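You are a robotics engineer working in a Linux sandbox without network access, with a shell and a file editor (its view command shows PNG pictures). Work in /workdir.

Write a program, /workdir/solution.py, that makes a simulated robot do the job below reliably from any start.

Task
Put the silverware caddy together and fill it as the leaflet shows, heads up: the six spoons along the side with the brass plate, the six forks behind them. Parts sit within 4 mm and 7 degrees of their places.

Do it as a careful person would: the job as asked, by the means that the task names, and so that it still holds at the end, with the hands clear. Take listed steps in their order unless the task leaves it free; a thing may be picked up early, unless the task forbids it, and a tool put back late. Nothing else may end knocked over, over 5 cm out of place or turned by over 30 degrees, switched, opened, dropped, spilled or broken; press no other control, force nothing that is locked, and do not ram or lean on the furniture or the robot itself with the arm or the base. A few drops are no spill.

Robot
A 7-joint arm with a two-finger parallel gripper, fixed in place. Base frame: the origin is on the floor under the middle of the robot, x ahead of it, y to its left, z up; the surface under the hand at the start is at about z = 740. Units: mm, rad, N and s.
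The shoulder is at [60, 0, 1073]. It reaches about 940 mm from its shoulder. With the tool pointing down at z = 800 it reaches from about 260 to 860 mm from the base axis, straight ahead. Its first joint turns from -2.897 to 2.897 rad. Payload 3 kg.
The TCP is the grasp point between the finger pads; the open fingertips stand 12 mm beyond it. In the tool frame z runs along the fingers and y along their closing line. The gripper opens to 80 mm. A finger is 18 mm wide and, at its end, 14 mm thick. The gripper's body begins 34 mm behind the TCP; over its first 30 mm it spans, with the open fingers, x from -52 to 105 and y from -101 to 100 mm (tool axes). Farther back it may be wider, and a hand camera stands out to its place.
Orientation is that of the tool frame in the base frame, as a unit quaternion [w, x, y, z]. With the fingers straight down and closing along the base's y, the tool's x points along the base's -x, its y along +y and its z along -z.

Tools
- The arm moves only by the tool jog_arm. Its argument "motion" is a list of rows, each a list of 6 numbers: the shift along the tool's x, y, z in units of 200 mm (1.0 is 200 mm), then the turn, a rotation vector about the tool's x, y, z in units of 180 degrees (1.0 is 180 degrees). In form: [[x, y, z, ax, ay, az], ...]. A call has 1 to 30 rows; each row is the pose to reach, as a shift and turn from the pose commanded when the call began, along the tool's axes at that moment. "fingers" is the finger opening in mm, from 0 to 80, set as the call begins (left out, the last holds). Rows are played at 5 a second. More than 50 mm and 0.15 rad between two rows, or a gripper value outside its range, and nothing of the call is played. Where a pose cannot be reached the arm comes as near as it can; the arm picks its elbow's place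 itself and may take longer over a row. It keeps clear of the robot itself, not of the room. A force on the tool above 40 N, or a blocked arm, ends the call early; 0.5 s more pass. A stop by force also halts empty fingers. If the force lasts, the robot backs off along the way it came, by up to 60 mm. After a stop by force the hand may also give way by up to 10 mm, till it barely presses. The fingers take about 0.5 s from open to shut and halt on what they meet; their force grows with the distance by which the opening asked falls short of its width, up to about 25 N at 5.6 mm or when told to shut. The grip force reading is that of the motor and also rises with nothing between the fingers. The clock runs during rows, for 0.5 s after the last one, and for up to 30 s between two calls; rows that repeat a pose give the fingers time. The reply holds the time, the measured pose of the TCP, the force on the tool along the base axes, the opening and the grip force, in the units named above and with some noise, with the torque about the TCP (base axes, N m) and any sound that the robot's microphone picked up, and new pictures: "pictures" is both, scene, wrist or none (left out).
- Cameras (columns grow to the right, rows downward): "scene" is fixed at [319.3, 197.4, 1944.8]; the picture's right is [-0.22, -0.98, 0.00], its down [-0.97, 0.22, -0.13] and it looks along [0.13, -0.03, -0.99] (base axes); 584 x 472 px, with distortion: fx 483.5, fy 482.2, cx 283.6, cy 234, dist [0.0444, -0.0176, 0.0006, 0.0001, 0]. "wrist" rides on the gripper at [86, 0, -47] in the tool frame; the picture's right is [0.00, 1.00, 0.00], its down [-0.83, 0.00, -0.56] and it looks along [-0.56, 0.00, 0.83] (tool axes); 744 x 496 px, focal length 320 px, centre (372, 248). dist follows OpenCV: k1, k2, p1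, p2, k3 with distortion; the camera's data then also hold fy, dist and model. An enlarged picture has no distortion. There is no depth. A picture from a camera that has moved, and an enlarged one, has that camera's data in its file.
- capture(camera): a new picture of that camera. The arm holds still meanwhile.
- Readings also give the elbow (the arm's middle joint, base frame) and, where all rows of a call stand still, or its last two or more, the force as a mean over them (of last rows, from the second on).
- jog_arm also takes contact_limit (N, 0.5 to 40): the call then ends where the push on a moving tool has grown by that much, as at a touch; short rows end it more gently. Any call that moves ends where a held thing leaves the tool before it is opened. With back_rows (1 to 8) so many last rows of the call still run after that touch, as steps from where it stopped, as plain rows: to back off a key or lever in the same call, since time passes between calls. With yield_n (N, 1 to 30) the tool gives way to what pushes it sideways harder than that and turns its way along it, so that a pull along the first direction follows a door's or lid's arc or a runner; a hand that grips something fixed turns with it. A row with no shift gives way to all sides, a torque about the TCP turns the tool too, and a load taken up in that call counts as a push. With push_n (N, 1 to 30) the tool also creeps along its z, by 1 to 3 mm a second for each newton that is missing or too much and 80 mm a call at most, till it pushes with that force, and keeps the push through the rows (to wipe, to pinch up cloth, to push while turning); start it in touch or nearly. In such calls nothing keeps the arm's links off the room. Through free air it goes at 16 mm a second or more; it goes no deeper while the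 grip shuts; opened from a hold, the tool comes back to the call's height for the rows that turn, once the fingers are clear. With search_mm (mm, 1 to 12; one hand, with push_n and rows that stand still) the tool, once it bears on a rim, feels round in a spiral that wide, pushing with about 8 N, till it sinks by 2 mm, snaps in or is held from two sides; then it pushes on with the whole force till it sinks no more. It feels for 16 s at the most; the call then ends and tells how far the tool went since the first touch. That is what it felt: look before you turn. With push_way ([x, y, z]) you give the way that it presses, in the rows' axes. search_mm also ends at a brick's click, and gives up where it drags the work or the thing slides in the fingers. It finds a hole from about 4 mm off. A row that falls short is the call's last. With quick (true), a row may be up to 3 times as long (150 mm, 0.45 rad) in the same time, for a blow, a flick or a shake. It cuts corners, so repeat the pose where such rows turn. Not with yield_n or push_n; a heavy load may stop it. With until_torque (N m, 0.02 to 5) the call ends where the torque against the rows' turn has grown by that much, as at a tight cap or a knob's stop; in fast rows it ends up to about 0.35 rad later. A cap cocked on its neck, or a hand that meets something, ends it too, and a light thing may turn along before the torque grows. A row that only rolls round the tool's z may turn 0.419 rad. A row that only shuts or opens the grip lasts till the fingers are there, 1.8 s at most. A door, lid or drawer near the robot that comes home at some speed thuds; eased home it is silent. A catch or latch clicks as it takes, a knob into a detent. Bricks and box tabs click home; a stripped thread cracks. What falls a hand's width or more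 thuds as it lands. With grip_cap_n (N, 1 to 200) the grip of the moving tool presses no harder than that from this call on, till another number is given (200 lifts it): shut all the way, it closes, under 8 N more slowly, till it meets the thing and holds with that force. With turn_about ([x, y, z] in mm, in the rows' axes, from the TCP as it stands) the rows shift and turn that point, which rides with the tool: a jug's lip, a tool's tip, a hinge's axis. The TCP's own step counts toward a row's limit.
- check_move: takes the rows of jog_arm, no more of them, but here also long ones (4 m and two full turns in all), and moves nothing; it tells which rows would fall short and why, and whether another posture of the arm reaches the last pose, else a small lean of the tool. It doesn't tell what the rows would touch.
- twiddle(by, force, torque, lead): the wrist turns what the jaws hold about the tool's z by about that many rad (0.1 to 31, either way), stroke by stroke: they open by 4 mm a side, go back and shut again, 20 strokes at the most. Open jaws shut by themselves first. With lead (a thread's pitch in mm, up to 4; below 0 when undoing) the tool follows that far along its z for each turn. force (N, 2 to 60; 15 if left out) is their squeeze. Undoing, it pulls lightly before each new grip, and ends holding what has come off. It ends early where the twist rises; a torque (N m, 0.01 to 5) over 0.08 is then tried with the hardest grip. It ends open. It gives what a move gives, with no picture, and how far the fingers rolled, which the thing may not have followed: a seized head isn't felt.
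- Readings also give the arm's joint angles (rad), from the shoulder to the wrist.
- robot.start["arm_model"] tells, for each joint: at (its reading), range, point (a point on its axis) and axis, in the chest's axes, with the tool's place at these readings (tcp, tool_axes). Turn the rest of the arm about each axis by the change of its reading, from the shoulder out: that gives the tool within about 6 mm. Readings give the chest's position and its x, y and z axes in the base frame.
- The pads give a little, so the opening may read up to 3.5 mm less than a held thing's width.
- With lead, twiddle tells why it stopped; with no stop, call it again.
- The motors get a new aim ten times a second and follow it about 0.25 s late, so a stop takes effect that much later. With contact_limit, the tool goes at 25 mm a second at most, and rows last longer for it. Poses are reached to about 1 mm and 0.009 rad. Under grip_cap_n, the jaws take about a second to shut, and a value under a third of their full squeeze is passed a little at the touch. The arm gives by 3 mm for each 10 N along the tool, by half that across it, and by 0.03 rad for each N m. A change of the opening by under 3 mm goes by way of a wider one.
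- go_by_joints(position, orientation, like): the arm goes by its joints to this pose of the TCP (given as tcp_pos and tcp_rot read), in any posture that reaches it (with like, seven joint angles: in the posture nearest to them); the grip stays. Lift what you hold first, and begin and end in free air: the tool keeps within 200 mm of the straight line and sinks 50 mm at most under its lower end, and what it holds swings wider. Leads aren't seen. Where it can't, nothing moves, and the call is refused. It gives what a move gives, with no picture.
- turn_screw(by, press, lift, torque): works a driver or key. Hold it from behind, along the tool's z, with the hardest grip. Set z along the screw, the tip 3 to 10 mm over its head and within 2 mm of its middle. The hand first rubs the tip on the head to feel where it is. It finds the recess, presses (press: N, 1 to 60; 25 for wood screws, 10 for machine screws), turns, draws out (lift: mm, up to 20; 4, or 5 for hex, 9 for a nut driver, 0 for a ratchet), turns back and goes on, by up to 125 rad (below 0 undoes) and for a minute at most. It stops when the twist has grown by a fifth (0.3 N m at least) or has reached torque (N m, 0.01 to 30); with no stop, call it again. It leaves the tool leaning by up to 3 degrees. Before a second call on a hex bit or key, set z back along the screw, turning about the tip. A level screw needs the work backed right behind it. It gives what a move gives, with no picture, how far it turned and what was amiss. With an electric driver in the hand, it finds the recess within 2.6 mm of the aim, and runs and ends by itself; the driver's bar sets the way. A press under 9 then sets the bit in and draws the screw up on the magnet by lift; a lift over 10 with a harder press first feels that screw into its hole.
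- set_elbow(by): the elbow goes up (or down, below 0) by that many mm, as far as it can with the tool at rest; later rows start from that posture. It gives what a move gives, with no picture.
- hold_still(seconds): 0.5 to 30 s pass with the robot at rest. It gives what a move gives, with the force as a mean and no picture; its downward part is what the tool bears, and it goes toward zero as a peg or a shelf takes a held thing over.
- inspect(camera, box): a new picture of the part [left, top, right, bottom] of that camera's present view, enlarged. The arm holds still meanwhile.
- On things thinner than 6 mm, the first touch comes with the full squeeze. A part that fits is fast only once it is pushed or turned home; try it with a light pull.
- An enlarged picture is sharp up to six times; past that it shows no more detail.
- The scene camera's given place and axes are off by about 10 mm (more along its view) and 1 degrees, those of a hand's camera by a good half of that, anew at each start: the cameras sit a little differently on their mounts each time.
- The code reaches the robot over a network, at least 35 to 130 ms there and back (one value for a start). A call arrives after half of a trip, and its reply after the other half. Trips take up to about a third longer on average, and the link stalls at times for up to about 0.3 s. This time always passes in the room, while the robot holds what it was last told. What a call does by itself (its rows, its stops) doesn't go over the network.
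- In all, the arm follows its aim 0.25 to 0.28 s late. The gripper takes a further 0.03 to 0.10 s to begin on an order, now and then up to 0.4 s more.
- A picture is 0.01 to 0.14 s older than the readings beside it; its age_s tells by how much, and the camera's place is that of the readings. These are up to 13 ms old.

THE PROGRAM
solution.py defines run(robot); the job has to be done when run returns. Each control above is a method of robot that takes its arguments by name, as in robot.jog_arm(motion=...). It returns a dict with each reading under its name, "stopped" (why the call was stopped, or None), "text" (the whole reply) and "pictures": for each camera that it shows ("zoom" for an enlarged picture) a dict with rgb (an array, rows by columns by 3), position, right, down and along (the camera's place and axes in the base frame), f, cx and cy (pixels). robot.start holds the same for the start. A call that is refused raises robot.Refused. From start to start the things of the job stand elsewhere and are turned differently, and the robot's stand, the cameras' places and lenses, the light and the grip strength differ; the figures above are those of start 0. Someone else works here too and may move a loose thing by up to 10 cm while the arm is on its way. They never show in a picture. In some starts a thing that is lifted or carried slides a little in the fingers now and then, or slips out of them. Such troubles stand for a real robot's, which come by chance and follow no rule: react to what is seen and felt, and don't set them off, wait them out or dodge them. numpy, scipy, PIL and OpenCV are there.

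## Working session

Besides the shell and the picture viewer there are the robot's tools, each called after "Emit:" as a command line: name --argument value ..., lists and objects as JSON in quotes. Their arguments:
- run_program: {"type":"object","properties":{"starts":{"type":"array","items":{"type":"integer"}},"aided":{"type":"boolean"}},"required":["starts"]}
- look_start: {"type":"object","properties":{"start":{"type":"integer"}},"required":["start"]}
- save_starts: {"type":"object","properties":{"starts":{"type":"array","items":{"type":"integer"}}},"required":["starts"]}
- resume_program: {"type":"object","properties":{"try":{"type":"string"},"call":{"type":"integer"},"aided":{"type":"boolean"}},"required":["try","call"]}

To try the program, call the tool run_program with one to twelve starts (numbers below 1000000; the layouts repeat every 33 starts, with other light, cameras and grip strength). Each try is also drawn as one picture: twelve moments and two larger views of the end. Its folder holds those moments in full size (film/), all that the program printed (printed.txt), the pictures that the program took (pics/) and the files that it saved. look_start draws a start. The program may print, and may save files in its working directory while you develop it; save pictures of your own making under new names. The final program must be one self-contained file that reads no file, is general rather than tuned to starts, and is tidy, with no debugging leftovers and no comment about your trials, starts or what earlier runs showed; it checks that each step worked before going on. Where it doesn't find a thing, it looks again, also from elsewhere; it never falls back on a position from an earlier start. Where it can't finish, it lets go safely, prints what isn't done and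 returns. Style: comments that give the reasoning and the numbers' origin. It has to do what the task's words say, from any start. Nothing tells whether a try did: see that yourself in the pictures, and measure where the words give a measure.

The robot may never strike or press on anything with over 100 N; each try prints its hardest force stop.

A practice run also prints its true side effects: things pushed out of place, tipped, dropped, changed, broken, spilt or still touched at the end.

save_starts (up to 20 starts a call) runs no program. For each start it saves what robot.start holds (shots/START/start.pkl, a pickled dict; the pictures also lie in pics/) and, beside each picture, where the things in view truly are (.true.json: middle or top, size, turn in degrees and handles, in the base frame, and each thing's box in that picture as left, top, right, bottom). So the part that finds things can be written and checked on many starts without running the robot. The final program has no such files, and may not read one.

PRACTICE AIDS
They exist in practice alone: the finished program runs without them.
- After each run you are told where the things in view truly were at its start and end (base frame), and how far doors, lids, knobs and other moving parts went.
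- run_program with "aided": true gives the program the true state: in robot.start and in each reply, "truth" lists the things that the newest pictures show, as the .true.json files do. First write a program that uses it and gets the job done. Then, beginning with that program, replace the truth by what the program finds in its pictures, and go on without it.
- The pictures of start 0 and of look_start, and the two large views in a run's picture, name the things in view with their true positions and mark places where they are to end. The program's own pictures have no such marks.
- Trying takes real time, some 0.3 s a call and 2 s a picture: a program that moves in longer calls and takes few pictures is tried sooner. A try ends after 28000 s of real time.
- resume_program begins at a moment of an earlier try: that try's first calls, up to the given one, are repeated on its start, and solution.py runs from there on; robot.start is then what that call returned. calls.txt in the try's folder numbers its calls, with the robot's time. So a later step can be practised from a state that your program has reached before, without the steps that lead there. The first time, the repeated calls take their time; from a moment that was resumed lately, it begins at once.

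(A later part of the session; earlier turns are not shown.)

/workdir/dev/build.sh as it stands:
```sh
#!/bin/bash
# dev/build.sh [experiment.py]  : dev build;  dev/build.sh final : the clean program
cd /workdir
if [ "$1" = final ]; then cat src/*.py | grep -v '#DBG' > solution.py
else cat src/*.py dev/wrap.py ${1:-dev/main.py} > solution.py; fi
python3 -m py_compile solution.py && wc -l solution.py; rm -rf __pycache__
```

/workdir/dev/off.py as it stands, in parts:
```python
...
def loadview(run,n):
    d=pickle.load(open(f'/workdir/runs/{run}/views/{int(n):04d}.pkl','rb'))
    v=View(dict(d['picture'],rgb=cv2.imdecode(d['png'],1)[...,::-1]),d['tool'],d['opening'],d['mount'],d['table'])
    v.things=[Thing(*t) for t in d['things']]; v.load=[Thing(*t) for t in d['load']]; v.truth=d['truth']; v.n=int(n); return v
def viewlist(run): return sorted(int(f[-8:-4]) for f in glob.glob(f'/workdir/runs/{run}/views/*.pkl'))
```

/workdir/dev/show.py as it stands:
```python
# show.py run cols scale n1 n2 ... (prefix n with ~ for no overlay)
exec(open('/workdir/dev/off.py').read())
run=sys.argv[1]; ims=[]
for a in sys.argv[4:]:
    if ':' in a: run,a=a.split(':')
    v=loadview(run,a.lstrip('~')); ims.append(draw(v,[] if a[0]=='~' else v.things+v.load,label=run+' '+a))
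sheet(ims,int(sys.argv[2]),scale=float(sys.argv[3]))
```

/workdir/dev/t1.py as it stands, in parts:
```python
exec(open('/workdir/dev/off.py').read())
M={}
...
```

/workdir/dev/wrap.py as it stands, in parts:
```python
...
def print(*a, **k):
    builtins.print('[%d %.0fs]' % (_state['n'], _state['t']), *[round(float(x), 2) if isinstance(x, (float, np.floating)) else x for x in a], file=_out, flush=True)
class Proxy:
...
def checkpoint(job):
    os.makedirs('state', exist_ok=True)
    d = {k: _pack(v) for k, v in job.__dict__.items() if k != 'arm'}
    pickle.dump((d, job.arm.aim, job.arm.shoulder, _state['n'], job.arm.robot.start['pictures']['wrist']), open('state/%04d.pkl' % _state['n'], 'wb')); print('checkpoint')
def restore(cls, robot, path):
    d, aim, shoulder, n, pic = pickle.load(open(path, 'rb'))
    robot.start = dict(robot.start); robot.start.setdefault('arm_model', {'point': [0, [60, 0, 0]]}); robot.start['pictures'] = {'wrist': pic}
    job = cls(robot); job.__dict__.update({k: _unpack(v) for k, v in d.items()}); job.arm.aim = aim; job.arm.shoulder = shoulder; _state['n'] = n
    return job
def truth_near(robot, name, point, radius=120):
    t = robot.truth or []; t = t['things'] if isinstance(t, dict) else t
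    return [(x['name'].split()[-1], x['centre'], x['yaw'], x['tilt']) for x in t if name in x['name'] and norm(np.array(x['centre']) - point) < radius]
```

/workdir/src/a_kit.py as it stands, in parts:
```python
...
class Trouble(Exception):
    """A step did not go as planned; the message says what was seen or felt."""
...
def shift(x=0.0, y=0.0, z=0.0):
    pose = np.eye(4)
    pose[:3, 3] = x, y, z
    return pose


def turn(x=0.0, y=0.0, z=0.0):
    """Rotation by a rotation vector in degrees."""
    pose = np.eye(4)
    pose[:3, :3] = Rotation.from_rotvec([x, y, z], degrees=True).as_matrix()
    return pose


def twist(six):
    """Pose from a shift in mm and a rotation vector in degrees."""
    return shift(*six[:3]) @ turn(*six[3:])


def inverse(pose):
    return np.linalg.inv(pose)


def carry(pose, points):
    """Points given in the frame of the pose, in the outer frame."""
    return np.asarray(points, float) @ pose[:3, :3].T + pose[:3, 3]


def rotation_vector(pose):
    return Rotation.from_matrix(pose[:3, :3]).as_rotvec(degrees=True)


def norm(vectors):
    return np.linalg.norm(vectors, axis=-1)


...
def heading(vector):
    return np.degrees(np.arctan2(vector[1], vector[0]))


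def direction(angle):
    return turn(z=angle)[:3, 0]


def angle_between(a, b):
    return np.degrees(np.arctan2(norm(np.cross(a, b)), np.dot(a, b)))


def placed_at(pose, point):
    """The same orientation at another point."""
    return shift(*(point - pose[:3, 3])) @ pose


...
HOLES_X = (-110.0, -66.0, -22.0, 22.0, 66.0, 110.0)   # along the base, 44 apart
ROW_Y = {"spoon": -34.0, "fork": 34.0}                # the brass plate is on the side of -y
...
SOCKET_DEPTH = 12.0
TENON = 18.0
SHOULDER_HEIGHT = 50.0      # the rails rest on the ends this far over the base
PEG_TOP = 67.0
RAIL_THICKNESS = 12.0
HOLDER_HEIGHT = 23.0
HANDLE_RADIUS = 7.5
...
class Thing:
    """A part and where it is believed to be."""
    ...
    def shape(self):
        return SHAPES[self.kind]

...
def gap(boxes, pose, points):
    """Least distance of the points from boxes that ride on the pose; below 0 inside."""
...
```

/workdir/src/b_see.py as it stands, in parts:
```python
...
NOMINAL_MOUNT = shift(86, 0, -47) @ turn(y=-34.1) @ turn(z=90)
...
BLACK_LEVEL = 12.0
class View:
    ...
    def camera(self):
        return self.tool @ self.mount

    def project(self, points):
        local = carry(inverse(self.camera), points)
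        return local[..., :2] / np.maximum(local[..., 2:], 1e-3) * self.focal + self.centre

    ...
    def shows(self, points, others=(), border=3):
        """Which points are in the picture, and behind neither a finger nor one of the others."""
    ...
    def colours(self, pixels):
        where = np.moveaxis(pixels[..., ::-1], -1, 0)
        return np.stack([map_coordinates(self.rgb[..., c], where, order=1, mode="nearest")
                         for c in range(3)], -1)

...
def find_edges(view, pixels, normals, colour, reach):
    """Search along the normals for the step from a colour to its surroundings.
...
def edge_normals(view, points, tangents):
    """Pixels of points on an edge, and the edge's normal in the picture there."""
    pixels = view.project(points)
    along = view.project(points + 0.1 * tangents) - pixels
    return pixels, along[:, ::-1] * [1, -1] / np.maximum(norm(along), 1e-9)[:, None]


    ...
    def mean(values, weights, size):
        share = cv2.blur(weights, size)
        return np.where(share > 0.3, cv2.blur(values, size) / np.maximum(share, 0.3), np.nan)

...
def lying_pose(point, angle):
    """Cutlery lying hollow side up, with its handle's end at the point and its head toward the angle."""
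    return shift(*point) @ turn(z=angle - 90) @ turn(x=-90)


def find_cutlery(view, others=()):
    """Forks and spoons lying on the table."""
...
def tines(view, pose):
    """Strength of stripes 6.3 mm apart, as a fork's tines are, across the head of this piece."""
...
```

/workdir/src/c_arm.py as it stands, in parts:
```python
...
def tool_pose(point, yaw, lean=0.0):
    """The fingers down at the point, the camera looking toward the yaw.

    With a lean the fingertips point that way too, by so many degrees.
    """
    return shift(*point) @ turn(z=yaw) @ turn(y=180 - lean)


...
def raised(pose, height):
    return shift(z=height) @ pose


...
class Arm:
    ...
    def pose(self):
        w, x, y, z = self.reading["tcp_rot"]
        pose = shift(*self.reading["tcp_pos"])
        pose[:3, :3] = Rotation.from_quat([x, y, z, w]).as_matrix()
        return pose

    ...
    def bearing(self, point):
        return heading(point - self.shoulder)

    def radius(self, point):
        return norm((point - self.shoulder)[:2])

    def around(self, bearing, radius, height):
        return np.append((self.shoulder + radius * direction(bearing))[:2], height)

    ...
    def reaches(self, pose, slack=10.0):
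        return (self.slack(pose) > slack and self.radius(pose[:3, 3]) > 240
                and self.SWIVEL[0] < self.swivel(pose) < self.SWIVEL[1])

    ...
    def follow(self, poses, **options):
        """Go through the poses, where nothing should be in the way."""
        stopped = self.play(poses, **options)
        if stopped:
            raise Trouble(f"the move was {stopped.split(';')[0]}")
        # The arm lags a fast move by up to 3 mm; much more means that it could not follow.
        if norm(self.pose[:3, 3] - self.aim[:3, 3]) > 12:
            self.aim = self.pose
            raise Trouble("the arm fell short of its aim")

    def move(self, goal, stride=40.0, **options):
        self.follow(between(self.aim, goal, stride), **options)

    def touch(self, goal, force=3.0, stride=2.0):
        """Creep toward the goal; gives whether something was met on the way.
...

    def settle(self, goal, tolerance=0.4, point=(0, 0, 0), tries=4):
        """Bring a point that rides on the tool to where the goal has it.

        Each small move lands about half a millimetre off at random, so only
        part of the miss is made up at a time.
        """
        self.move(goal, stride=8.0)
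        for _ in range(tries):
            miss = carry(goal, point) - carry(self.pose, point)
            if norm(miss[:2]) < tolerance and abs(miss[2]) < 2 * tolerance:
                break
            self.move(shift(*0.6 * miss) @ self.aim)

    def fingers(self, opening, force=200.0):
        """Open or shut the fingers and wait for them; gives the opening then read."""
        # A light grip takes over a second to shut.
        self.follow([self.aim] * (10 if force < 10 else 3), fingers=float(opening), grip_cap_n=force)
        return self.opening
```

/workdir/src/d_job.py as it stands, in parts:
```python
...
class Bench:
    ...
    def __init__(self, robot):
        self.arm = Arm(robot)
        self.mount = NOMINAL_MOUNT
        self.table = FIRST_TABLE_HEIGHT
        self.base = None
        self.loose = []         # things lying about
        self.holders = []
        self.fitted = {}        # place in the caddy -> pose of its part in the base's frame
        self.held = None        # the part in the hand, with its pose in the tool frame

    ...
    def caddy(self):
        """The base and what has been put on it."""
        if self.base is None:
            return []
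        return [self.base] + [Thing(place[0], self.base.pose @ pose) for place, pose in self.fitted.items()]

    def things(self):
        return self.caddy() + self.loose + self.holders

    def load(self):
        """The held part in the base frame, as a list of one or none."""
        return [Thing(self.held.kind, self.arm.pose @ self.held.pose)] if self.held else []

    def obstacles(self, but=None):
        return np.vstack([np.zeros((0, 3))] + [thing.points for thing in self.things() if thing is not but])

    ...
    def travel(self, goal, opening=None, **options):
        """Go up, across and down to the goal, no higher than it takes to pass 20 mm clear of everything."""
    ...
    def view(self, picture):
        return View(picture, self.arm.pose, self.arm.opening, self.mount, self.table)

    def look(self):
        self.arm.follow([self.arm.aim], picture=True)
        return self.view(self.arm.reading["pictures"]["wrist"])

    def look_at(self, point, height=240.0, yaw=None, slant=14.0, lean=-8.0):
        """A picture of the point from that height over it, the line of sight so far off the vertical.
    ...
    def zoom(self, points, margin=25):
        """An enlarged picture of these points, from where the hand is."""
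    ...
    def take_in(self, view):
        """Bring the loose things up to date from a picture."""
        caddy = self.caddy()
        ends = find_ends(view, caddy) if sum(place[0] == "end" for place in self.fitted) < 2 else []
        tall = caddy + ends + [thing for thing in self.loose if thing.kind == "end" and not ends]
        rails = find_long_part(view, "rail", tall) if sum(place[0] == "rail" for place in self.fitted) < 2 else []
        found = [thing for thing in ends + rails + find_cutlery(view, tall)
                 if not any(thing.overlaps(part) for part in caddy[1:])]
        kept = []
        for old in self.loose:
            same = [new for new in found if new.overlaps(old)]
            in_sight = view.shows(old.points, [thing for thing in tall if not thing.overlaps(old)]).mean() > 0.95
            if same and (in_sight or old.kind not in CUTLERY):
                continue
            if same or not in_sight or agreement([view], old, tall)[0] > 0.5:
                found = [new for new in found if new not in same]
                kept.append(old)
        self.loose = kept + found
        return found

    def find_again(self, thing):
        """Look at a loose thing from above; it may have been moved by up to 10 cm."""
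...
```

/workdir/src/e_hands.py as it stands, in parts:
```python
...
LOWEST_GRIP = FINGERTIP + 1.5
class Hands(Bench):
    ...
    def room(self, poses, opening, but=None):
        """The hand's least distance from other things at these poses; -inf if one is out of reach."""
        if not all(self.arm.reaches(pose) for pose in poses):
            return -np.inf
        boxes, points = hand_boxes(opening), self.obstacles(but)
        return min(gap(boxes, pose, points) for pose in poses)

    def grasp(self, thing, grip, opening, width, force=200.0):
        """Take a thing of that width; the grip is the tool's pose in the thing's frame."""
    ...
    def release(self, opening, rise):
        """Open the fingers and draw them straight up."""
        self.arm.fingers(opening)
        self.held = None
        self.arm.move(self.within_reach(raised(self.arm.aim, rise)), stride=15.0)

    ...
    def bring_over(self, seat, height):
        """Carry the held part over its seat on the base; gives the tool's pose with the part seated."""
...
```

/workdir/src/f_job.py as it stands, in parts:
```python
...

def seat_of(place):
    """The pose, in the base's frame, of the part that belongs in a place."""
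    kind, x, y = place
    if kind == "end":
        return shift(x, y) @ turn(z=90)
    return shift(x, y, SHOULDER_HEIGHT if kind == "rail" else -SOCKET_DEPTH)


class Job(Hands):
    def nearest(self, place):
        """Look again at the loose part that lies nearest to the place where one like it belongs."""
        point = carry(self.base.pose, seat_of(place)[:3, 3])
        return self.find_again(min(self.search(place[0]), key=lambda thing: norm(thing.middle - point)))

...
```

```bash
cd /workdir && ls runs/010_start0/views runs/010_start6/views | tr '\n' ' '; python3 dev/show.py 010_start0 2 1.0 18 28 57 66 010_start6:10 33; sed -n '17,28p;56,66p' runs/010_start0/calls.log | cut -c1-200
```

```text
runs/010_start0/views: 0001.pkl 0002.pkl 0003.pkl 0004.pkl 0005.pkl 0010.pkl 0011.pkl 0018.pkl 0028.pkl 0029.pkl 0038.pkl 0048.pkl 0049.pkl 0057.pkl 0066.pkl 0067.pkl 0075.pkl 0084.pkl  runs/010_start6/views: 0001.pkl 0002.pkl 0003.pkl 0004.pkl 0005.pkl 0006.pkl 0011.pkl 0012.pkl 0013.pkl 0014.pkl 0015.pkl 0016.pkl 0017.pkl 0018.pkl 0019.pkl 0026.pkl 0033.pkl 0034.pkl 0035.pkl 0036.pkl 0037.pkl 0038.pkl 0039.pkl 0040.pkl 0041.pkl 0042.pkl 17 jog_arm 6 {} -> 60.5 [462.4, 239.4, 883.9] [0.0, -0.574, 0.819, 0.001] F [0.1, 0.2, 0.3] T [0.0, -0.02, -0.01] w 12.2 25.0  
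18 jog_arm 13 {'pictures': 'wrist'} -> 63.9 [608.7, 276.9, 900.3] [0.003, -0.008, 1.0, 0.002] F [0.33, 0.6, -0.53] T [0.01, 0.05, 0.0] w 12.2 25.3  
19 jog_arm 3 {} -> 65.5 [606.0, 276.4, 880.0] [0.009, -0.008, 1.0, 0.001] F [0.1, 0.6, -0.7] T [0.02, 0.0, 0.04] w 12.2 25.0  
20 jog_arm 1 {} -> 66.3 [605.8, 275.2, 878.8] [0.009, -0.007, 1.0, 0.001] F [-0.3, -0.7, -0.6] T [-0.05, -0.01, 0.0] w 12.2 25.1  
21 jog_arm 1 {} -> 67.0 [605.8, 275.3, 878.9] [0.009, -0.008, 1.0, 0.001] F [-0.7, -0.4, -0.1] T [-0.02, -0.01, 0.01] w 12.2 25.2  
22 jog_arm 1 {} -> 67.8 [605.6, 274.2, 878.7] [0.009, -0.007, 1.0, 0.001] F [-0.4, 0.5, -1.2] T [0.0, -0.01, -0.01] w 12.2 24.8  
23 jog_arm 1 {} -> 68.6 [606.2, 274.8, 879.0] [0.009, -0.008, 1.0, 0.001] F [0.3, 0.9, -1.7] T [0.0, -0.03, -0.02] w 12.2 25.1  
24 jog_arm 13 {'contact_limit': 3.0} -> 70.3 [605.9, 274.7, 872.6] [0.009, -0.008, 1.0, 0.001] F [-0.8, 0.2, -1.0] T [0.01, 0.02, -0.02] w 12.2 25.1 stopped in row 6: the force on the tool changed by 
25 jog_arm 5 {'push_n': 8.0, 'search_mm': 4.0} -> 88.3 [604.0, 276.0, 858.2] [0.018, -0.009, 1.0, -0.002] F [1.2, 0.52, 6.95] T [-0.19, -0.13, 0.01] w 12.2 25.9  {'the tool went since the first touch'
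26 jog_arm 3 {'fingers': 40.0, 'grip_cap_n': 200.0} -> 90.1 [604.2, 276.1, 858.3] [0.018, -0.008, 1.0, -0.002] F [-0.02, 0.03, 0.32] T [0.0, -0.05, 0.01] w 39.7 0.0  
27 jog_arm 4 {} -> 91.4 [599.8, 276.4, 901.1] [0.011, -0.011, 1.0, -0.001] F [0.1, 0.5, 1.1] T [0.01, 0.04, -0.02] w 39.7 0.1  
28 jog_arm 10 {'fingers': 80.0, 'grip_cap_n': 200.0, 'pictures': 'wrist'} -> 94.1 [558.5, 254.9, 1011.1] [-0.008, -0.233, 0.972, 0.002] F [-0.71, -0.06, 0.24] T [-0.01, 0.0, 0.01] w 79.7 0.0  
56 jog_arm 4 {} -> 172.1 [508.8, 332.2, 783.5] [0.001, 0.006, 1.0, -0.004] F [-0.7, -0.4, 0.3] T [0.0, 0.05, -0.03] w 29.0 25.1  
57 jog_arm 22 {'pictures': 'wrist'} -> 178.2 [648.1, 42.2, 864.1] [0.001, 0.71, -0.705, 0.005] F [0.14, -0.09, -1.08] T [-0.09, -0.02, 0.03] w 29.0 25.1  
58 jog_arm 3 {} -> 179.7 [646.6, 39.6, 846.2] [-0.001, 0.708, -0.706, 0.002] F [-1.0, -0.2, 2.3] T [0.25, 0.05, 0.06] w 29.1 24.7  
59 jog_arm 1 {} -> 180.5 [646.8, 40.9, 847.5] [0.001, 0.708, -0.706, 0.004] F [0.0, 0.6, -1.4] T [0.05, 0.01, 0.03] w 29.0 25.2  
60 jog_arm 1 {} -> 181.3 [646.8, 40.8, 847.5] [0.002, 0.708, -0.706, 0.004] F [0.5, -0.1, -1.1] T [0.08, -0.01, 0.01] w 29.0 24.9  
61 jog_arm 1 {} -> 182.1 [646.2, 42.2, 848.3] [0.002, 0.708, -0.706, 0.005] F [-0.7, 0.1, -0.7] T [-0.07, 0.01, 0.01] w 29.0 25.3  
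62 jog_arm 1 {} -> 182.8 [645.7, 41.1, 848.2] [0.003, 0.708, -0.707, 0.005] F [0.2, -0.4, -0.5] T [-0.04, 0.03, 0.01] w 29.0 25.0  
63 jog_arm 12 {'contact_limit': 3.0} -> 184.1 [645.4, 40.3, 845.6] [0.003, 0.709, -0.705, 0.006] F [-0.5, 0.8, -0.8] T [-0.04, 0.01, 0.05] w 29.0 25.0 stopped in row 3: the force on the tool changed b
64 jog_arm 3 {'fingers': 42.0, 'grip_cap_n': 200.0} -> 185.5 [645.6, 40.6, 845.9] [0.003, 0.708, -0.706, 0.006] F [-0.11, -0.01, 0.04] T [0.02, -0.02, 0.0] w 42.0 0.1  
65 jog_arm 4 {} -> 186.8 [645.3, 40.9, 896.7] [0.003, 0.709, -0.705, 0.006] F [-0.4, 0.9, 0.4] T [0.03, 0.01, 0.07] w 42.0 0.2  
66 jog_arm 17 {'fingers': 80.0, 'grip_cap_n': 200.0, 'pictures': 'wrist'} -> 190.9 [594.7, 118.2, 1021.8] [-0.001, -0.106, 0.994, 0.003] F [-0.2, 0.11, 0.09] T [0.02, -0.01, -0.01] w 79.9 0.0  Traceback (most recent call last):
  File "/workdir/dev/show.py", line 6, in <module>
    v=loadview(run,a.lstrip('~')); ims.append(draw(v,[] if a[0]=='~' else v.things+v.load,label=run+' '+a))
  File "<string>", line 31, in loadview
FileNotFoundError: [Errno 2] No such file or directory: '/workdir/runs/010_start6/views/0010.pkl'
```

View /workdir/dev/m.png

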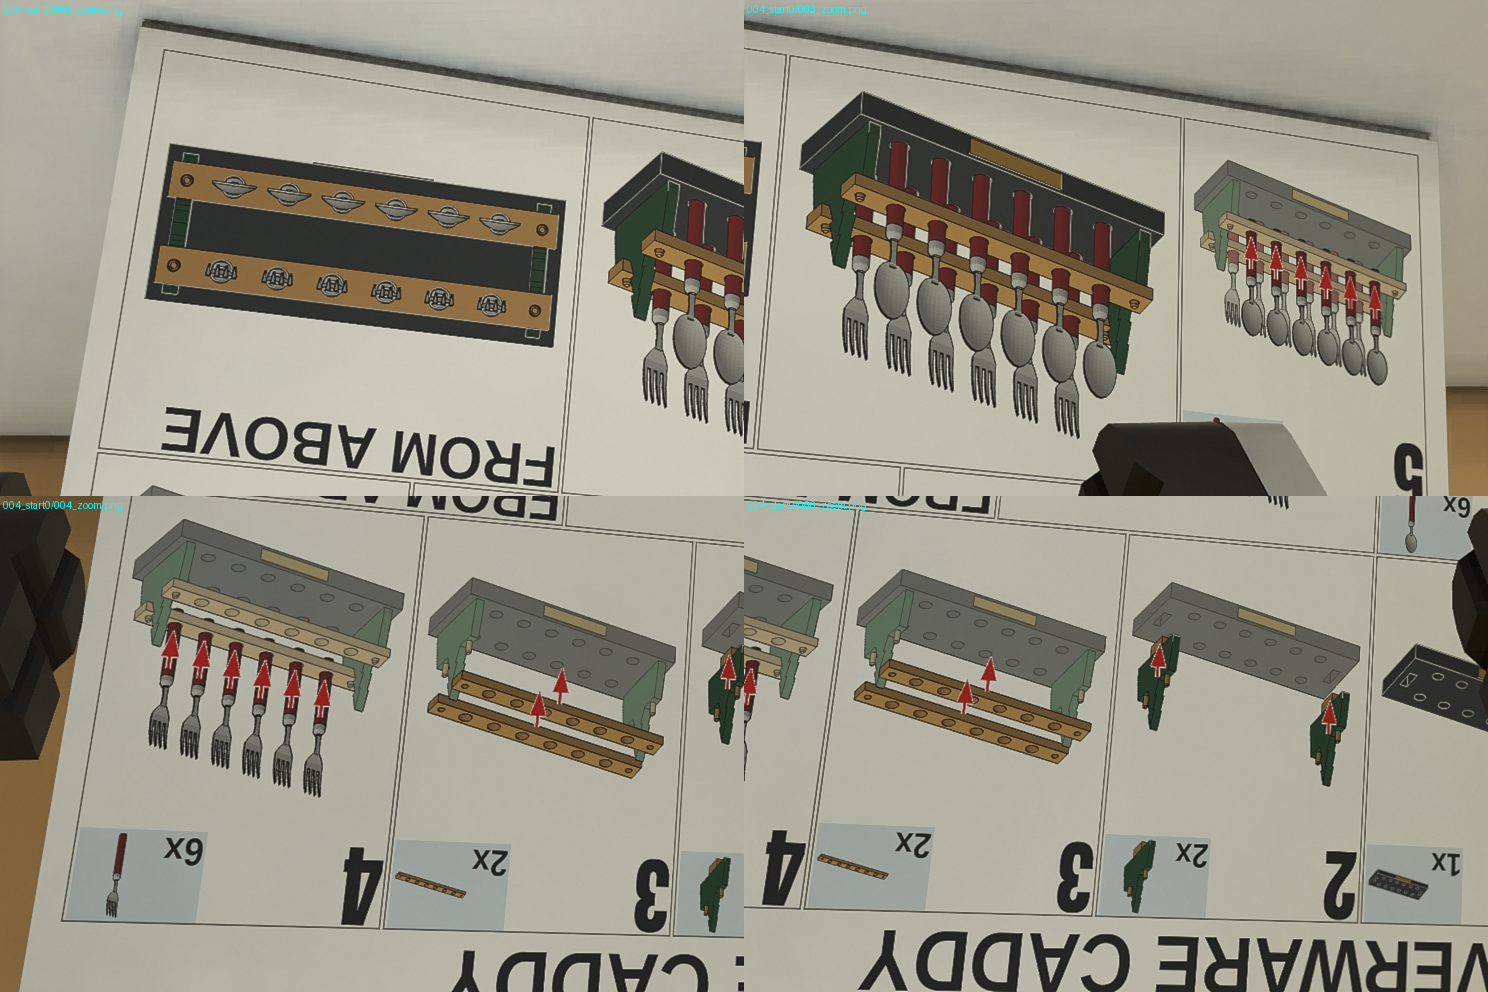

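```bash
cd /workdir && python3 dev/show.py 010_start0 2 1.0 18 28 57 66 010_start6:11 33
```

```text
(no output)
```

View /workdir/dev/m.png

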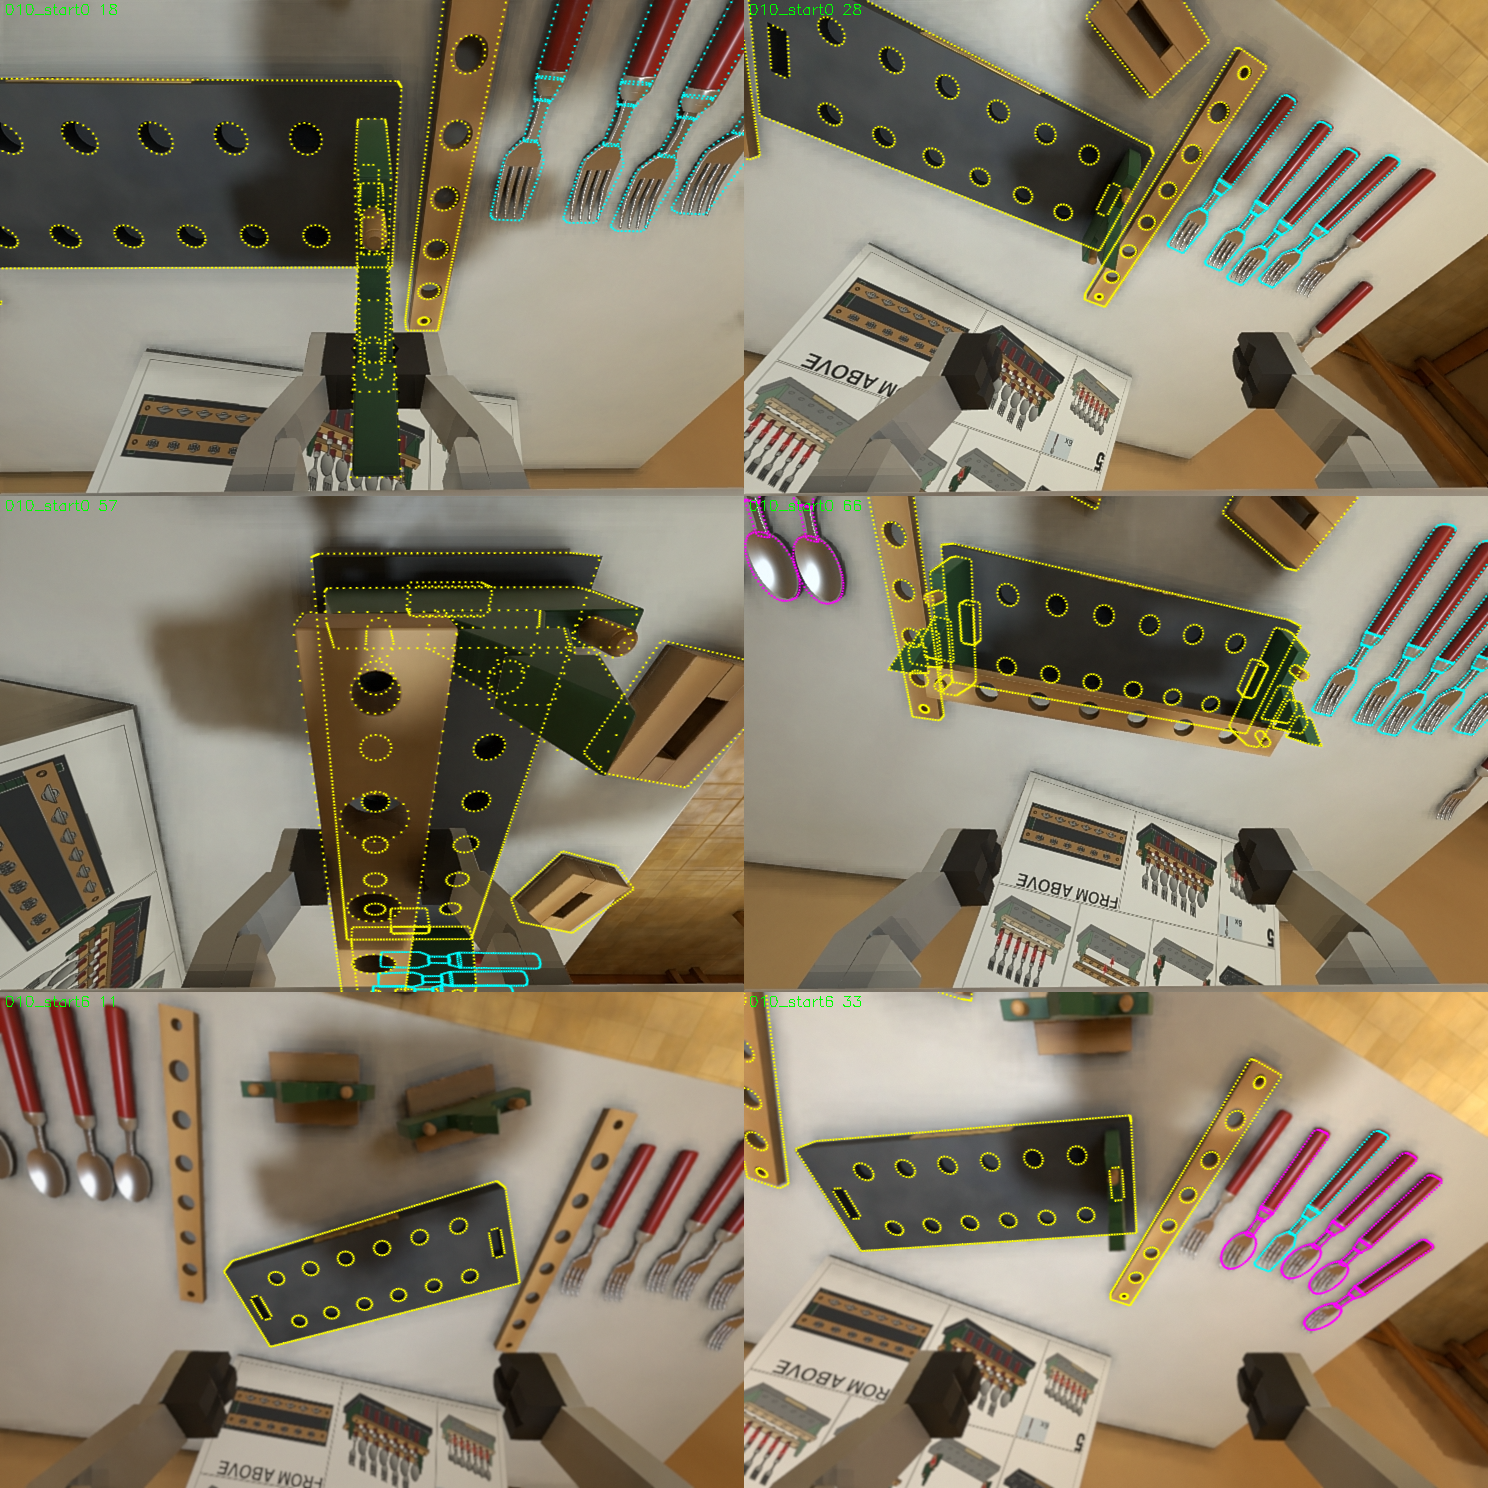

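```bash
cd /workdir && cat > src/g_cutlery.py <<'EOF'

    # ------------------------------------------------------------ cutlery

    def raising(self, piece, side, lean, steps=4):
        """Tool poses from the pinch on a lying piece's head until it stands steeply on its handle's end.

        The camera is on the handle's side (1) or the head's (-1). The hand
        leans toward the handle meanwhile, so that the piece ends nearly in
        line with the fingers.
        """
        end, way = piece.pose[:3, 3], heading(piece.pose[:3, 2])
        poses = []
        for part in np.linspace(0, 1, steps):
            pinch = end + PINCH[piece.kind] * (turn(z=way) @ turn(y=-STEEPEST * part))[:3, 0]
            poses.append(tool_pose(pinch, way + 90 - 90 * side, -side * lean * part) @ shift(z=HANDLE_RADIUS - LOWEST_GRIP))
        return poses

    def hanging(self, kind, side, lean):
        """The pose in the hand of a piece that has been raised."""
        piece = Thing(kind, lying_pose(np.zeros(3), 0))
        return inverse(self.raising(piece, side, lean)[-1]) @ turn(y=-STEEPEST) @ piece.pose

    def way_to_raise(self, place):
        """The camera's side and the hand's lean with which the arm reaches this place best."""
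        def slack(way):
            seated = self.base.pose @ seat_of(place) @ inverse(self.hanging(place[0], *way))
            poses = [raised(seated, height) for height in (0, RAIL_TOP + SOCKET_DEPTH + 20)]
            return min(self.arm.slack(pose) if self.arm.reaches(pose, -np.inf) else -np.inf for pose in poses)

        ways = [(1, 28), (1, 20), (1, 40), (-1, 40), (-1, 48)]
        return max(ways, key=lambda way: min(slack(way), 25))

    def can_raise(self, piece, way, clearance, but):
        poses = self.raising(piece, *way)
        return self.room(poses + [raised(poses[0], 40)], HEAD_WIDTH[piece.kind] + 6, but) > clearance

    def free_spot(self, piece, way):
        """The nearest pose on the table at which a piece could be raised at ease."""
        # The table's edges are not known, but all between the things that have lain on it is table.
        edges = ConvexHull(self.footprints).equations
        points = self.obstacles(piece)
        start = self.arm.bearing(piece.middle)
        spots = [lying_pose(self.arm.around(start + turned, radius, piece.pose[2, 3]), start + turned + swung)
                 for turned in range(-90, 91, 3) for radius in range(280, 680, 25) for swung in range(-90, 91, 30)]
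        spots = [Thing(piece.kind, pose) for pose in spots
                 if (carry(pose, [[0, 0, 0], [0, 0, 190]])[:, :2] @ edges[:, :2].T + edges[:, 2]).max() < 0]
        spots.sort(key=lambda spot: norm(spot.middle - piece.middle) + angle_between(spot.pose[:3, 2], piece.pose[:3, 2]))
        outline = np.array([[piece.shape.low, piece.shape.high]])
        for spot in spots:
            if (gap(outline, spot.pose, points) > 12 and self.can_raise(spot, way, 10, piece)
                    and self.room([spot.pose @ HANDLE_GRIP], 30, piece) > 8):
                return spot.pose
        raise Trouble(f"there is no free spot for the {piece.kind}")

    def lay_out(self, piece, way):
        """Take a piece by its handle to where there is room to pinch its head."""
        arm = self.arm
        spot = self.free_spot(piece, way)
        leans = [turn(x=lean) for lean in (0, 8, 15, 21)]
        grip = max((shift(*HANDLE_GRIP[:3, 3]) @ lean @ placed_at(HANDLE_GRIP, np.zeros(3)) for lean in leans),
                   key=lambda grip: min(self.room([piece.pose @ grip, raised(piece.pose @ grip, 40)], 25, piece), 2))
        self.grasp(piece, grip, 25, 2 * HANDLE_RADIUS)
        arm.move(raised(arm.aim, 25), stride=10.0)
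        goal = spot @ inverse(self.held.pose)
        self.travel(raised(goal, 25))
        arm.touch(raised(goal, -1), stride=3.0)
        laid, = self.load()
        self.release(27, 30)
        self.loose.append(laid)
        return laid

    def stand_piece(self, place):
        arm, kind, seat = self.arm, place[0], seat_of(place)
        way = self.way_to_raise(place)
        piece = self.nearest(place)
        print("way", way, piece.middle, self.can_raise(piece, way, 2, piece))  #DBG
        if not self.can_raise(piece, way, 2, piece):
            piece = self.find_again(self.lay_out(piece, way))
        path = self.raising(piece, *way, steps=16)
        self.grasp(piece, inverse(piece.pose) @ path[0], HEAD_WIDTH[kind] + 6, HEAD_WIDTH[kind], LIGHT_GRIP)
        arm.follow(path + path[-1:])
        self.held.pose = self.hanging(kind, *way)
        print("tight", arm.fingers(0))  #DBG
        arm.move(raised(arm.aim, 20), stride=10.0)
        depth = RAIL_TOP + SOCKET_DEPTH
        goal = self.bring_over(seat, depth + 20)
        opening = arm.opening + 8
        short = next(rise for rise in range(1, depth, 2) if self.room([raised(goal, rise)], opening) > 3)
        arm.settle(raised(goal, depth + 5), 0.7, self.held.pose[:3, 3])
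        touched = arm.touch(raised(arm.aim, short - depth - 5), stride=3.0)
        print("in", short, touched, arm.pose[:3, 3] - goal[:3, 3], arm.reading["contact_force"])  #DBG
        self.release(opening, 45)
        self.fitted[place] = seat
EOF
python3 - <<'EOF'
import re
p='/workdir/src/f_job.py'; s=open(p).read()
s=s.replace('''def seat_of(place):''','''HEAD_WIDTH = {"fork": 23.0, "spoon": 35.0}
PINCH = {"fork": 166.0, "spoon": 157.5}
LIGHT_GRIP = 3.0
STEEPEST = 50.0
HANDLE_GRIP = inverse(lying_pose([-80, 0, HANDLE_RADIUS], 0)) @ tool_pose([0, 0, LOWEST_GRIP], 0)


def seat_of(place):''')
open(p,'w').write(s)
p='/workdir/src/a_kit.py'; s=open(p).read()
s=s.replace('SHOULDER_HEIGHT = 50.0 ','SHOULDER_HEIGHT = 52.0 ').replace('HOLDER_HEIGHT = 23.0','RAIL_TOP = 64\nHOLDER_HEIGHT = 21.0')
open(p,'w').write(s)
p='/workdir/src/d_job.py'; s=open(p).read()
s=s.replace('''        self.holders = []
''','''        self.holders = []
        self.footprints = np.zeros((0, 2))      # points of the table on which things have lain
''').replace('''        self.loose = kept + found
''','''        self.loose = kept + found
        self.footprints = np.vstack([self.footprints] + [carry(t.pose, t.shape.corners)[:, :2] for t in found])
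''')
open(p,'w').write(s)
p='/workdir/src/c_arm.py'; s=open(p).read()
s=s.replace('''        return (self.slack(pose) > slack and self.radius(pose[:3, 3]) > 240
''','''        # Leaning outward by more than 22 degrees, the wrist comes straight and cannot follow.
        outward = pose[:3, 2] @ direction(self.bearing(pose[:3, 3]))
        return (self.slack(pose) > slack and self.radius(pose[:3, 3]) > 240 and outward < np.sin(np.radians(22))
''')
open(p,'w').write(s)
EOF
cat > dev/e3.py <<'EOF'
def run(robot):
    robot=Proxy(robot); b=restore(Job,robot,'/workdir/runs/010_start0/state/0084.pkl')
    for p in b.fitted: b.fitted[p]=seat_of(p)
    b.footprints=np.vstack([t.points[:,:2] for t in b.things()])
    try:
        e=b.caddy()[1]; yaw=heading(b.base.pose[:3,0])
        b.look_at(e.middle,150.,yaw,55,25); b.zoom(e.points,5)
        b.look_at(e.middle,130.,yaw+90,50,20); b.zoom(e.points,5)
        for kind in ('fork','spoon'):
            for x in HOLES_X[::-1][:3]:
                b.stand_piece((kind,x,ROW_Y[kind])); b.look()
                t=b.caddy()[-1]; b.look_at(carry(t.pose,[0,0,160]),130.,yaw+90,12,-10)
                print('truth',truth_near(robot,kind,t.middle,30),t.middle); checkpoint(b)
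    except Exception: print(traceback.format_exc())
EOF
dev/build.sh dev/e3.py
```

```text
1367 solution.py
```

Emit:
resume_program --try "010_start0" --call 84 --aided true

```text
start 0: the program ran to its end; ended at 236 s after 1 calls; force stops 0; side effects: none; picture: runs/011_start0/film.png
truly, at the start (base frame, mm): slate caddy base middle [610.0, 129.0, 753.0], turned -89.0 degrees; pine tree end middle [462.0, 239.0, 813.0], turned -109.0 degrees; pine tree end middle [461.0, 51.0, 813.0], turned -100.0 degrees; caddy rail middle [597.0, 332.0, 746.0], turned 0.0 degrees; caddy rail middle [576.0, -80.0, 746.0], turned 2.0 degrees; bistro fork middle [540.0, 383.0, 747.0], turned -91.0 degrees; bistro fork middle [541.0, 435.0, 747.0], turned -89.0 degrees; bistro fork middle [547.0, 478.0, 747.0], turned -90.0 degrees; bistro fork middle [535.0, 520.0, 747.0], turned -92.0 degrees; bistro fork middle [526.0, 569.0, 747.0], turned -89.0 degrees; bistro fork middle [662.0, 651.0, 747.0], turned -84.0 degrees; bistro spoon middle [532.0, -151.0, 747.0], turned -92.0 degrees; bistro spoon middle [538.0, -193.0, 747.0], turned -89.0 degrees; bistro spoon middle [544.0, -242.0, 747.0], turned -90.0 degrees; bistro spoon middle [526.0, -291.0, 747.0], turned -90.0 degrees; bistro spoon middle [538.0, -334.0, 747.0], turned -89.0 degrees
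truly, at the end (base frame, mm): slate caddy base middle [610.0, 129.0, 753.0], turned -89.0 degrees; pine tree end middle [609.0, 275.0, 818.0], turned -179.0 degrees; pine tree end middle [626.0, -22.0, 834.0], turned -177.0 degrees; caddy rail middle [597.0, 332.0, 746.0], turned 0.0 degrees; caddy rail middle [527.0, 125.0, 746.0], turned 92.0 degrees; bistro fork middle [540.0, 383.0, 747.0], turned -91.0 degrees; bistro fork middle [541.0, 435.0, 747.0], turned -89.0 degrees; bistro fork middle [547.0, 478.0, 747.0], turned -90.0 degrees; bistro fork middle [535.0, 520.0, 747.0], turned -92.0 degrees; bistro fork middle [526.0, 569.0, 747.0], turned -89.0 degrees; bistro fork middle [662.0, 651.0, 747.0], turned -84.0 degrees; bistro spoon middle [532.0, -151.0, 747.0], turned -92.0 degrees; bistro spoon middle [538.0, -193.0, 747.0], turned -89.0 degrees; bistro spoon middle [544.0, -242.0, 747.0], turned -90.0 degrees; bistro spoon middle [526.0, -291.0, 747.0], turned -90.0 degrees; bistro spoon middle [538.0, -334.0, 747.0], turned -89.0 degrees
```

```bash
cd /workdir && cut -c1-260 runs/011_start0/out.txt; cut -c1-200 runs/011_start0/calls.log; sed -n '36,50p' runs/011_start0/calls.txt | cut -c1-150;  sed -n '36,50p' runs/010_start0/calls.txt | cut -c1-150
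```

```text
[85 236s] Traceback (most recent call last):
  File "solution.py", line 1360, in run
    b.look_at(e.middle,150.,yaw,55,25); b.zoom(e.points,5)
    ~~~~~~~~~^^^^^^^^^^^^^^^^^^^^^^^^^
  File "solution.py", line 909, in look_at
    self.travel(self.within_reach(pose), opening=None if self.held else 80, picture=True)
    ~~~~~~~~~~~^^^^^^^^^^^^^^^^^^^^^^^^^^^^^^^^^^^^^^^^^^^^^^^^^^^^^^^^^^^^^^^^^^^^^^^^^^
  File "solution.py", line 879, in travel
    arm.follow(poses + [goal] * 2, **options)
    ~~~~~~~~~~^^^^^^^^^^^^^^^^^^^^^^^^^^^^^^^
  File "solution.py", line 782, in follow
    raise Trouble("the arm fell short of its aim")
<run_path>.Trouble: the arm fell short of its aim

85 jog_arm 22 {'fingers': 80.0, 'grip_cap_n': 200.0, 'pictures': 'wrist'} -> 235.8 [611.5, 380.6, 976.3] [0.16, 0.687, 0.694, -0.145] F [0.41, 0.27, -0.73] T [-0.03, -0.02, -0.01] w 80.3 0.0  
36 115.2 s jog_arm
37 117.0 s jog_arm
38 120.7 s jog_arm
39 122.2 s jog_arm
40 123.0 s jog_arm
41 123.8 s jog_arm
42 124.5 s jog_arm
43 125.3 s jog_arm
44 126.9 s jog_arm
45 144.1 s jog_arm
46 145.8 s jog_arm
47 147.2 s jog_arm
48 149.4 s jog_arm
49 152.3 s jog_arm
50 163.8 s jog_arm
36 115.3 s jog_arm
37 117.1 s jog_arm
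38 120.7 s jog_arm
39 122.3 s jog_arm
40 123.0 s jog_arm
41 123.8 s jog_arm
42 124.6 s jog_arm
43 125.4 s jog_arm
44 127.0 s jog_arm
45 145.0 s jog_arm
46 146.9 s jog_arm
47 148.2 s jog_arm
48 150.4 s jog_arm
49 153.3 s jog_arm
50 164.8 s jog_arm
```

```bash
cd /workdir && python3 - <<'EOF'
p='/workdir/src/c_arm.py'; s=open(p).read()
s=s.replace('''        # The arm lags a fast move by up to 3 mm; much more means that it could not follow.
        if norm(self.pose[:3, 3] - self.aim[:3, 3]) > 12:
            self.aim = self.pose
            raise Trouble("the arm fell short of its aim")
''','''        miss = inverse(self.aim) @ self.pose
        # The arm lags a fast move by up to 3 mm; much more means that it could not follow.
        if norm(miss[:3, 3]) > 15:
            self.aim = self.pose
            raise Trouble("the arm fell short of its aim")
        # A stop leaves the aim known only roughly, and the miss tells by how
        # much. But each move also lands some 0.5 mm off at random, so only
        # half of the miss is believed at a time.
        self.aim = self.aim @ twist(np.append(miss[:3, 3], rotation_vector(miss)) / 2)
''')
a=s.index('    def settle('); b=s.index('    def fingers(')
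s=s[:a]+'''    def settle(self, goal, tolerance=0.5, point=(0, 0, 0)):
        """Go to the goal over again until a point that rides on the tool is where the goal has it."""
        for _ in range(5):
            self.move(goal, stride=8.0)
            miss = carry(goal, point) - carry(self.pose, point)
            if norm(miss[:2]) < tolerance and abs(miss[2]) < 2 * tolerance:
                break

'''+s[b:]
open(p,'w').write(s)
EOF
cat > dev/t4.py <<'EOF'
# fork/spoon cues against truth
exec(open('/workdir/dev/off.py').read())
def truths(v):
    t=v.truth or []; return t['things'] if isinstance(t,dict) else t
def sides(view,pose,half):
    # edge strength along the head at this half width
    out=[]
    for s in (-1,1):
        pts=carry(pose,[[s*half,-1,z] for z in range(150,168,3)])
        off,c=find_edges(view,*edge_normals(view,pts,np.tile(pose[:3,2],(len(pts),1))),None,1.5)
        out.append(np.mean(np.minimum(c,0.8)))
    return out
def prof(view,pose):
    across, along = np.arange(-24, 24.1, 1), np.arange(152, 168, 2)
    grid = np.stack(np.broadcast_arrays(across[None], -1, along[:, None]), -1)
    return np.log(view.colours(view.project(carry(pose, grid))).mean(-1) + BLACK_LEVEL).mean(0)
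rows=[]
for run in sys.argv[1:]:
    T={}
    V=[loadview(run,n) for n in viewlist(run)]
    for v in V:
        for x in truths(v):
            if 'bistro' in x['name']: T[tuple(x['centre'])]=x['name'].split()[-1]
    for v in V:
        if np.allclose(v.mount,NOMINAL_MOUNT) or v.load: continue
        for t in find_cutlery(v):
            if v.shows(t.points).mean()<0.97: continue
            c=min(T,key=lambda c:norm(np.array(c)-t.middle))
            if norm(np.array(c)-t.middle)>12: print('bad',run,v.n,t.middle); continue
            rows.append((run,v.n,T[c],norm(t.middle-v.camera[:3,3])*320/v.focal,tines(v,t.pose),sides(v,t.pose,11.7),sides(v,t.pose,17.2),prof(v,t.pose)))
pickle.dump(rows,open('/workdir/dev/cues.pkl','wb'))
for run in sys.argv[1:]:
  for k in ('fork','spoon'):
    for lo,hi in ((0,300),(300,420),(420,900)):
        R=[r for r in rows if r[0]==run and r[2]==k and lo<=r[3]<hi]
        if R: 
            f=lambda g:'%.2f..%.2f'%(min(map(g,R)),max(map(g,R)))
            print(run,k,lo,len(R),'tines',f(lambda r:r[4]),'in-out',f(lambda r:np.mean(r[5])-np.mean(r[6])))
EOF
time python3 dev/t4.py 010_start0 010_start6 010_start11 009_start2
```

```text
Traceback (most recent call last):
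  File "/workdir/dev/t4.py", line 2, in <module>
    exec(open('/workdir/dev/off.py').read())
    ~~~~^^^^^^^^^^^^^^^^^^^^^^^^^^^^^^^^^^^^
  File "<string>", line 4, in <module>
  File "/workdir/src/g_cutlery.py", line 4
    def raising(self, piece, side, lean, steps=4):
IndentationError: unexpected indent

real	0m1.479s
user	0m1.063s
sys	0m0.411s
```

```bash
cd /workdir && cat src/g_cutlery.py >> src/f_job.py && rm src/g_cutlery.py && time python3 dev/t4.py 010_start0 010_start6 010_start11 009_start2
```

```text
bad 010_start0 67 [ 604.06 -431.98  747.7 ]
bad 010_start6 13 [692.46  52.87 747.9 ]
bad 010_start6 36 [692.87  52.06 747.9 ]
bad 010_start11 45 [805.31 -13.17 748.  ]
010_start0 fork 300 7 tines 0.31..0.57 in-out -0.03..0.39
010_start0 fork 420 12 tines 0.13..0.40 in-out -0.09..0.30
010_start0 spoon 300 6 tines 0.01..0.04 in-out -0.52..-0.03
010_start0 spoon 420 4 tines 0.01..0.02 in-out -0.53..-0.36
010_start6 fork 300 25 tines 0.06..0.46 in-out -0.04..0.37
010_start6 fork 420 21 tines 0.05..0.21 in-out -0.01..0.42
010_start6 spoon 300 11 tines 0.01..0.02 in-out -0.47..0.05
010_start6 spoon 420 7 tines 0.01..0.02 in-out -0.40..-0.02
010_start11 fork 300 4 tines 0.26..0.34 in-out 0.19..0.36
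010_start11 fork 420 6 tines 0.13..0.34 in-out -0.04..0.18
010_start11 spoon 300 6 tines 0.01..0.03 in-out -0.54..-0.09
010_start11 spoon 420 5 tines 0.01..0.02 in-out -0.73..-0.16
009_start2 fork 0 6 tines 0.12..0.50 in-out 0.03..0.41
009_start2 fork 300 5 tines 0.29..0.49 in-out -0.01..0.46
009_start2 fork 420 4 tines 0.37..0.58 in-out -0.09..0.17
009_start2 spoon 0 4 tines 0.02..0.03 in-out -0.39..-0.15
009_start2 spoon 300 2 tines 0.01..0.02 in-out -0.60..-0.44
009_start2 spoon 420 4 tines 0.01..0.03 in-out -0.75..-0.44
real	0m46.803s
user	0m56.188s
sys	0m5.401s
```

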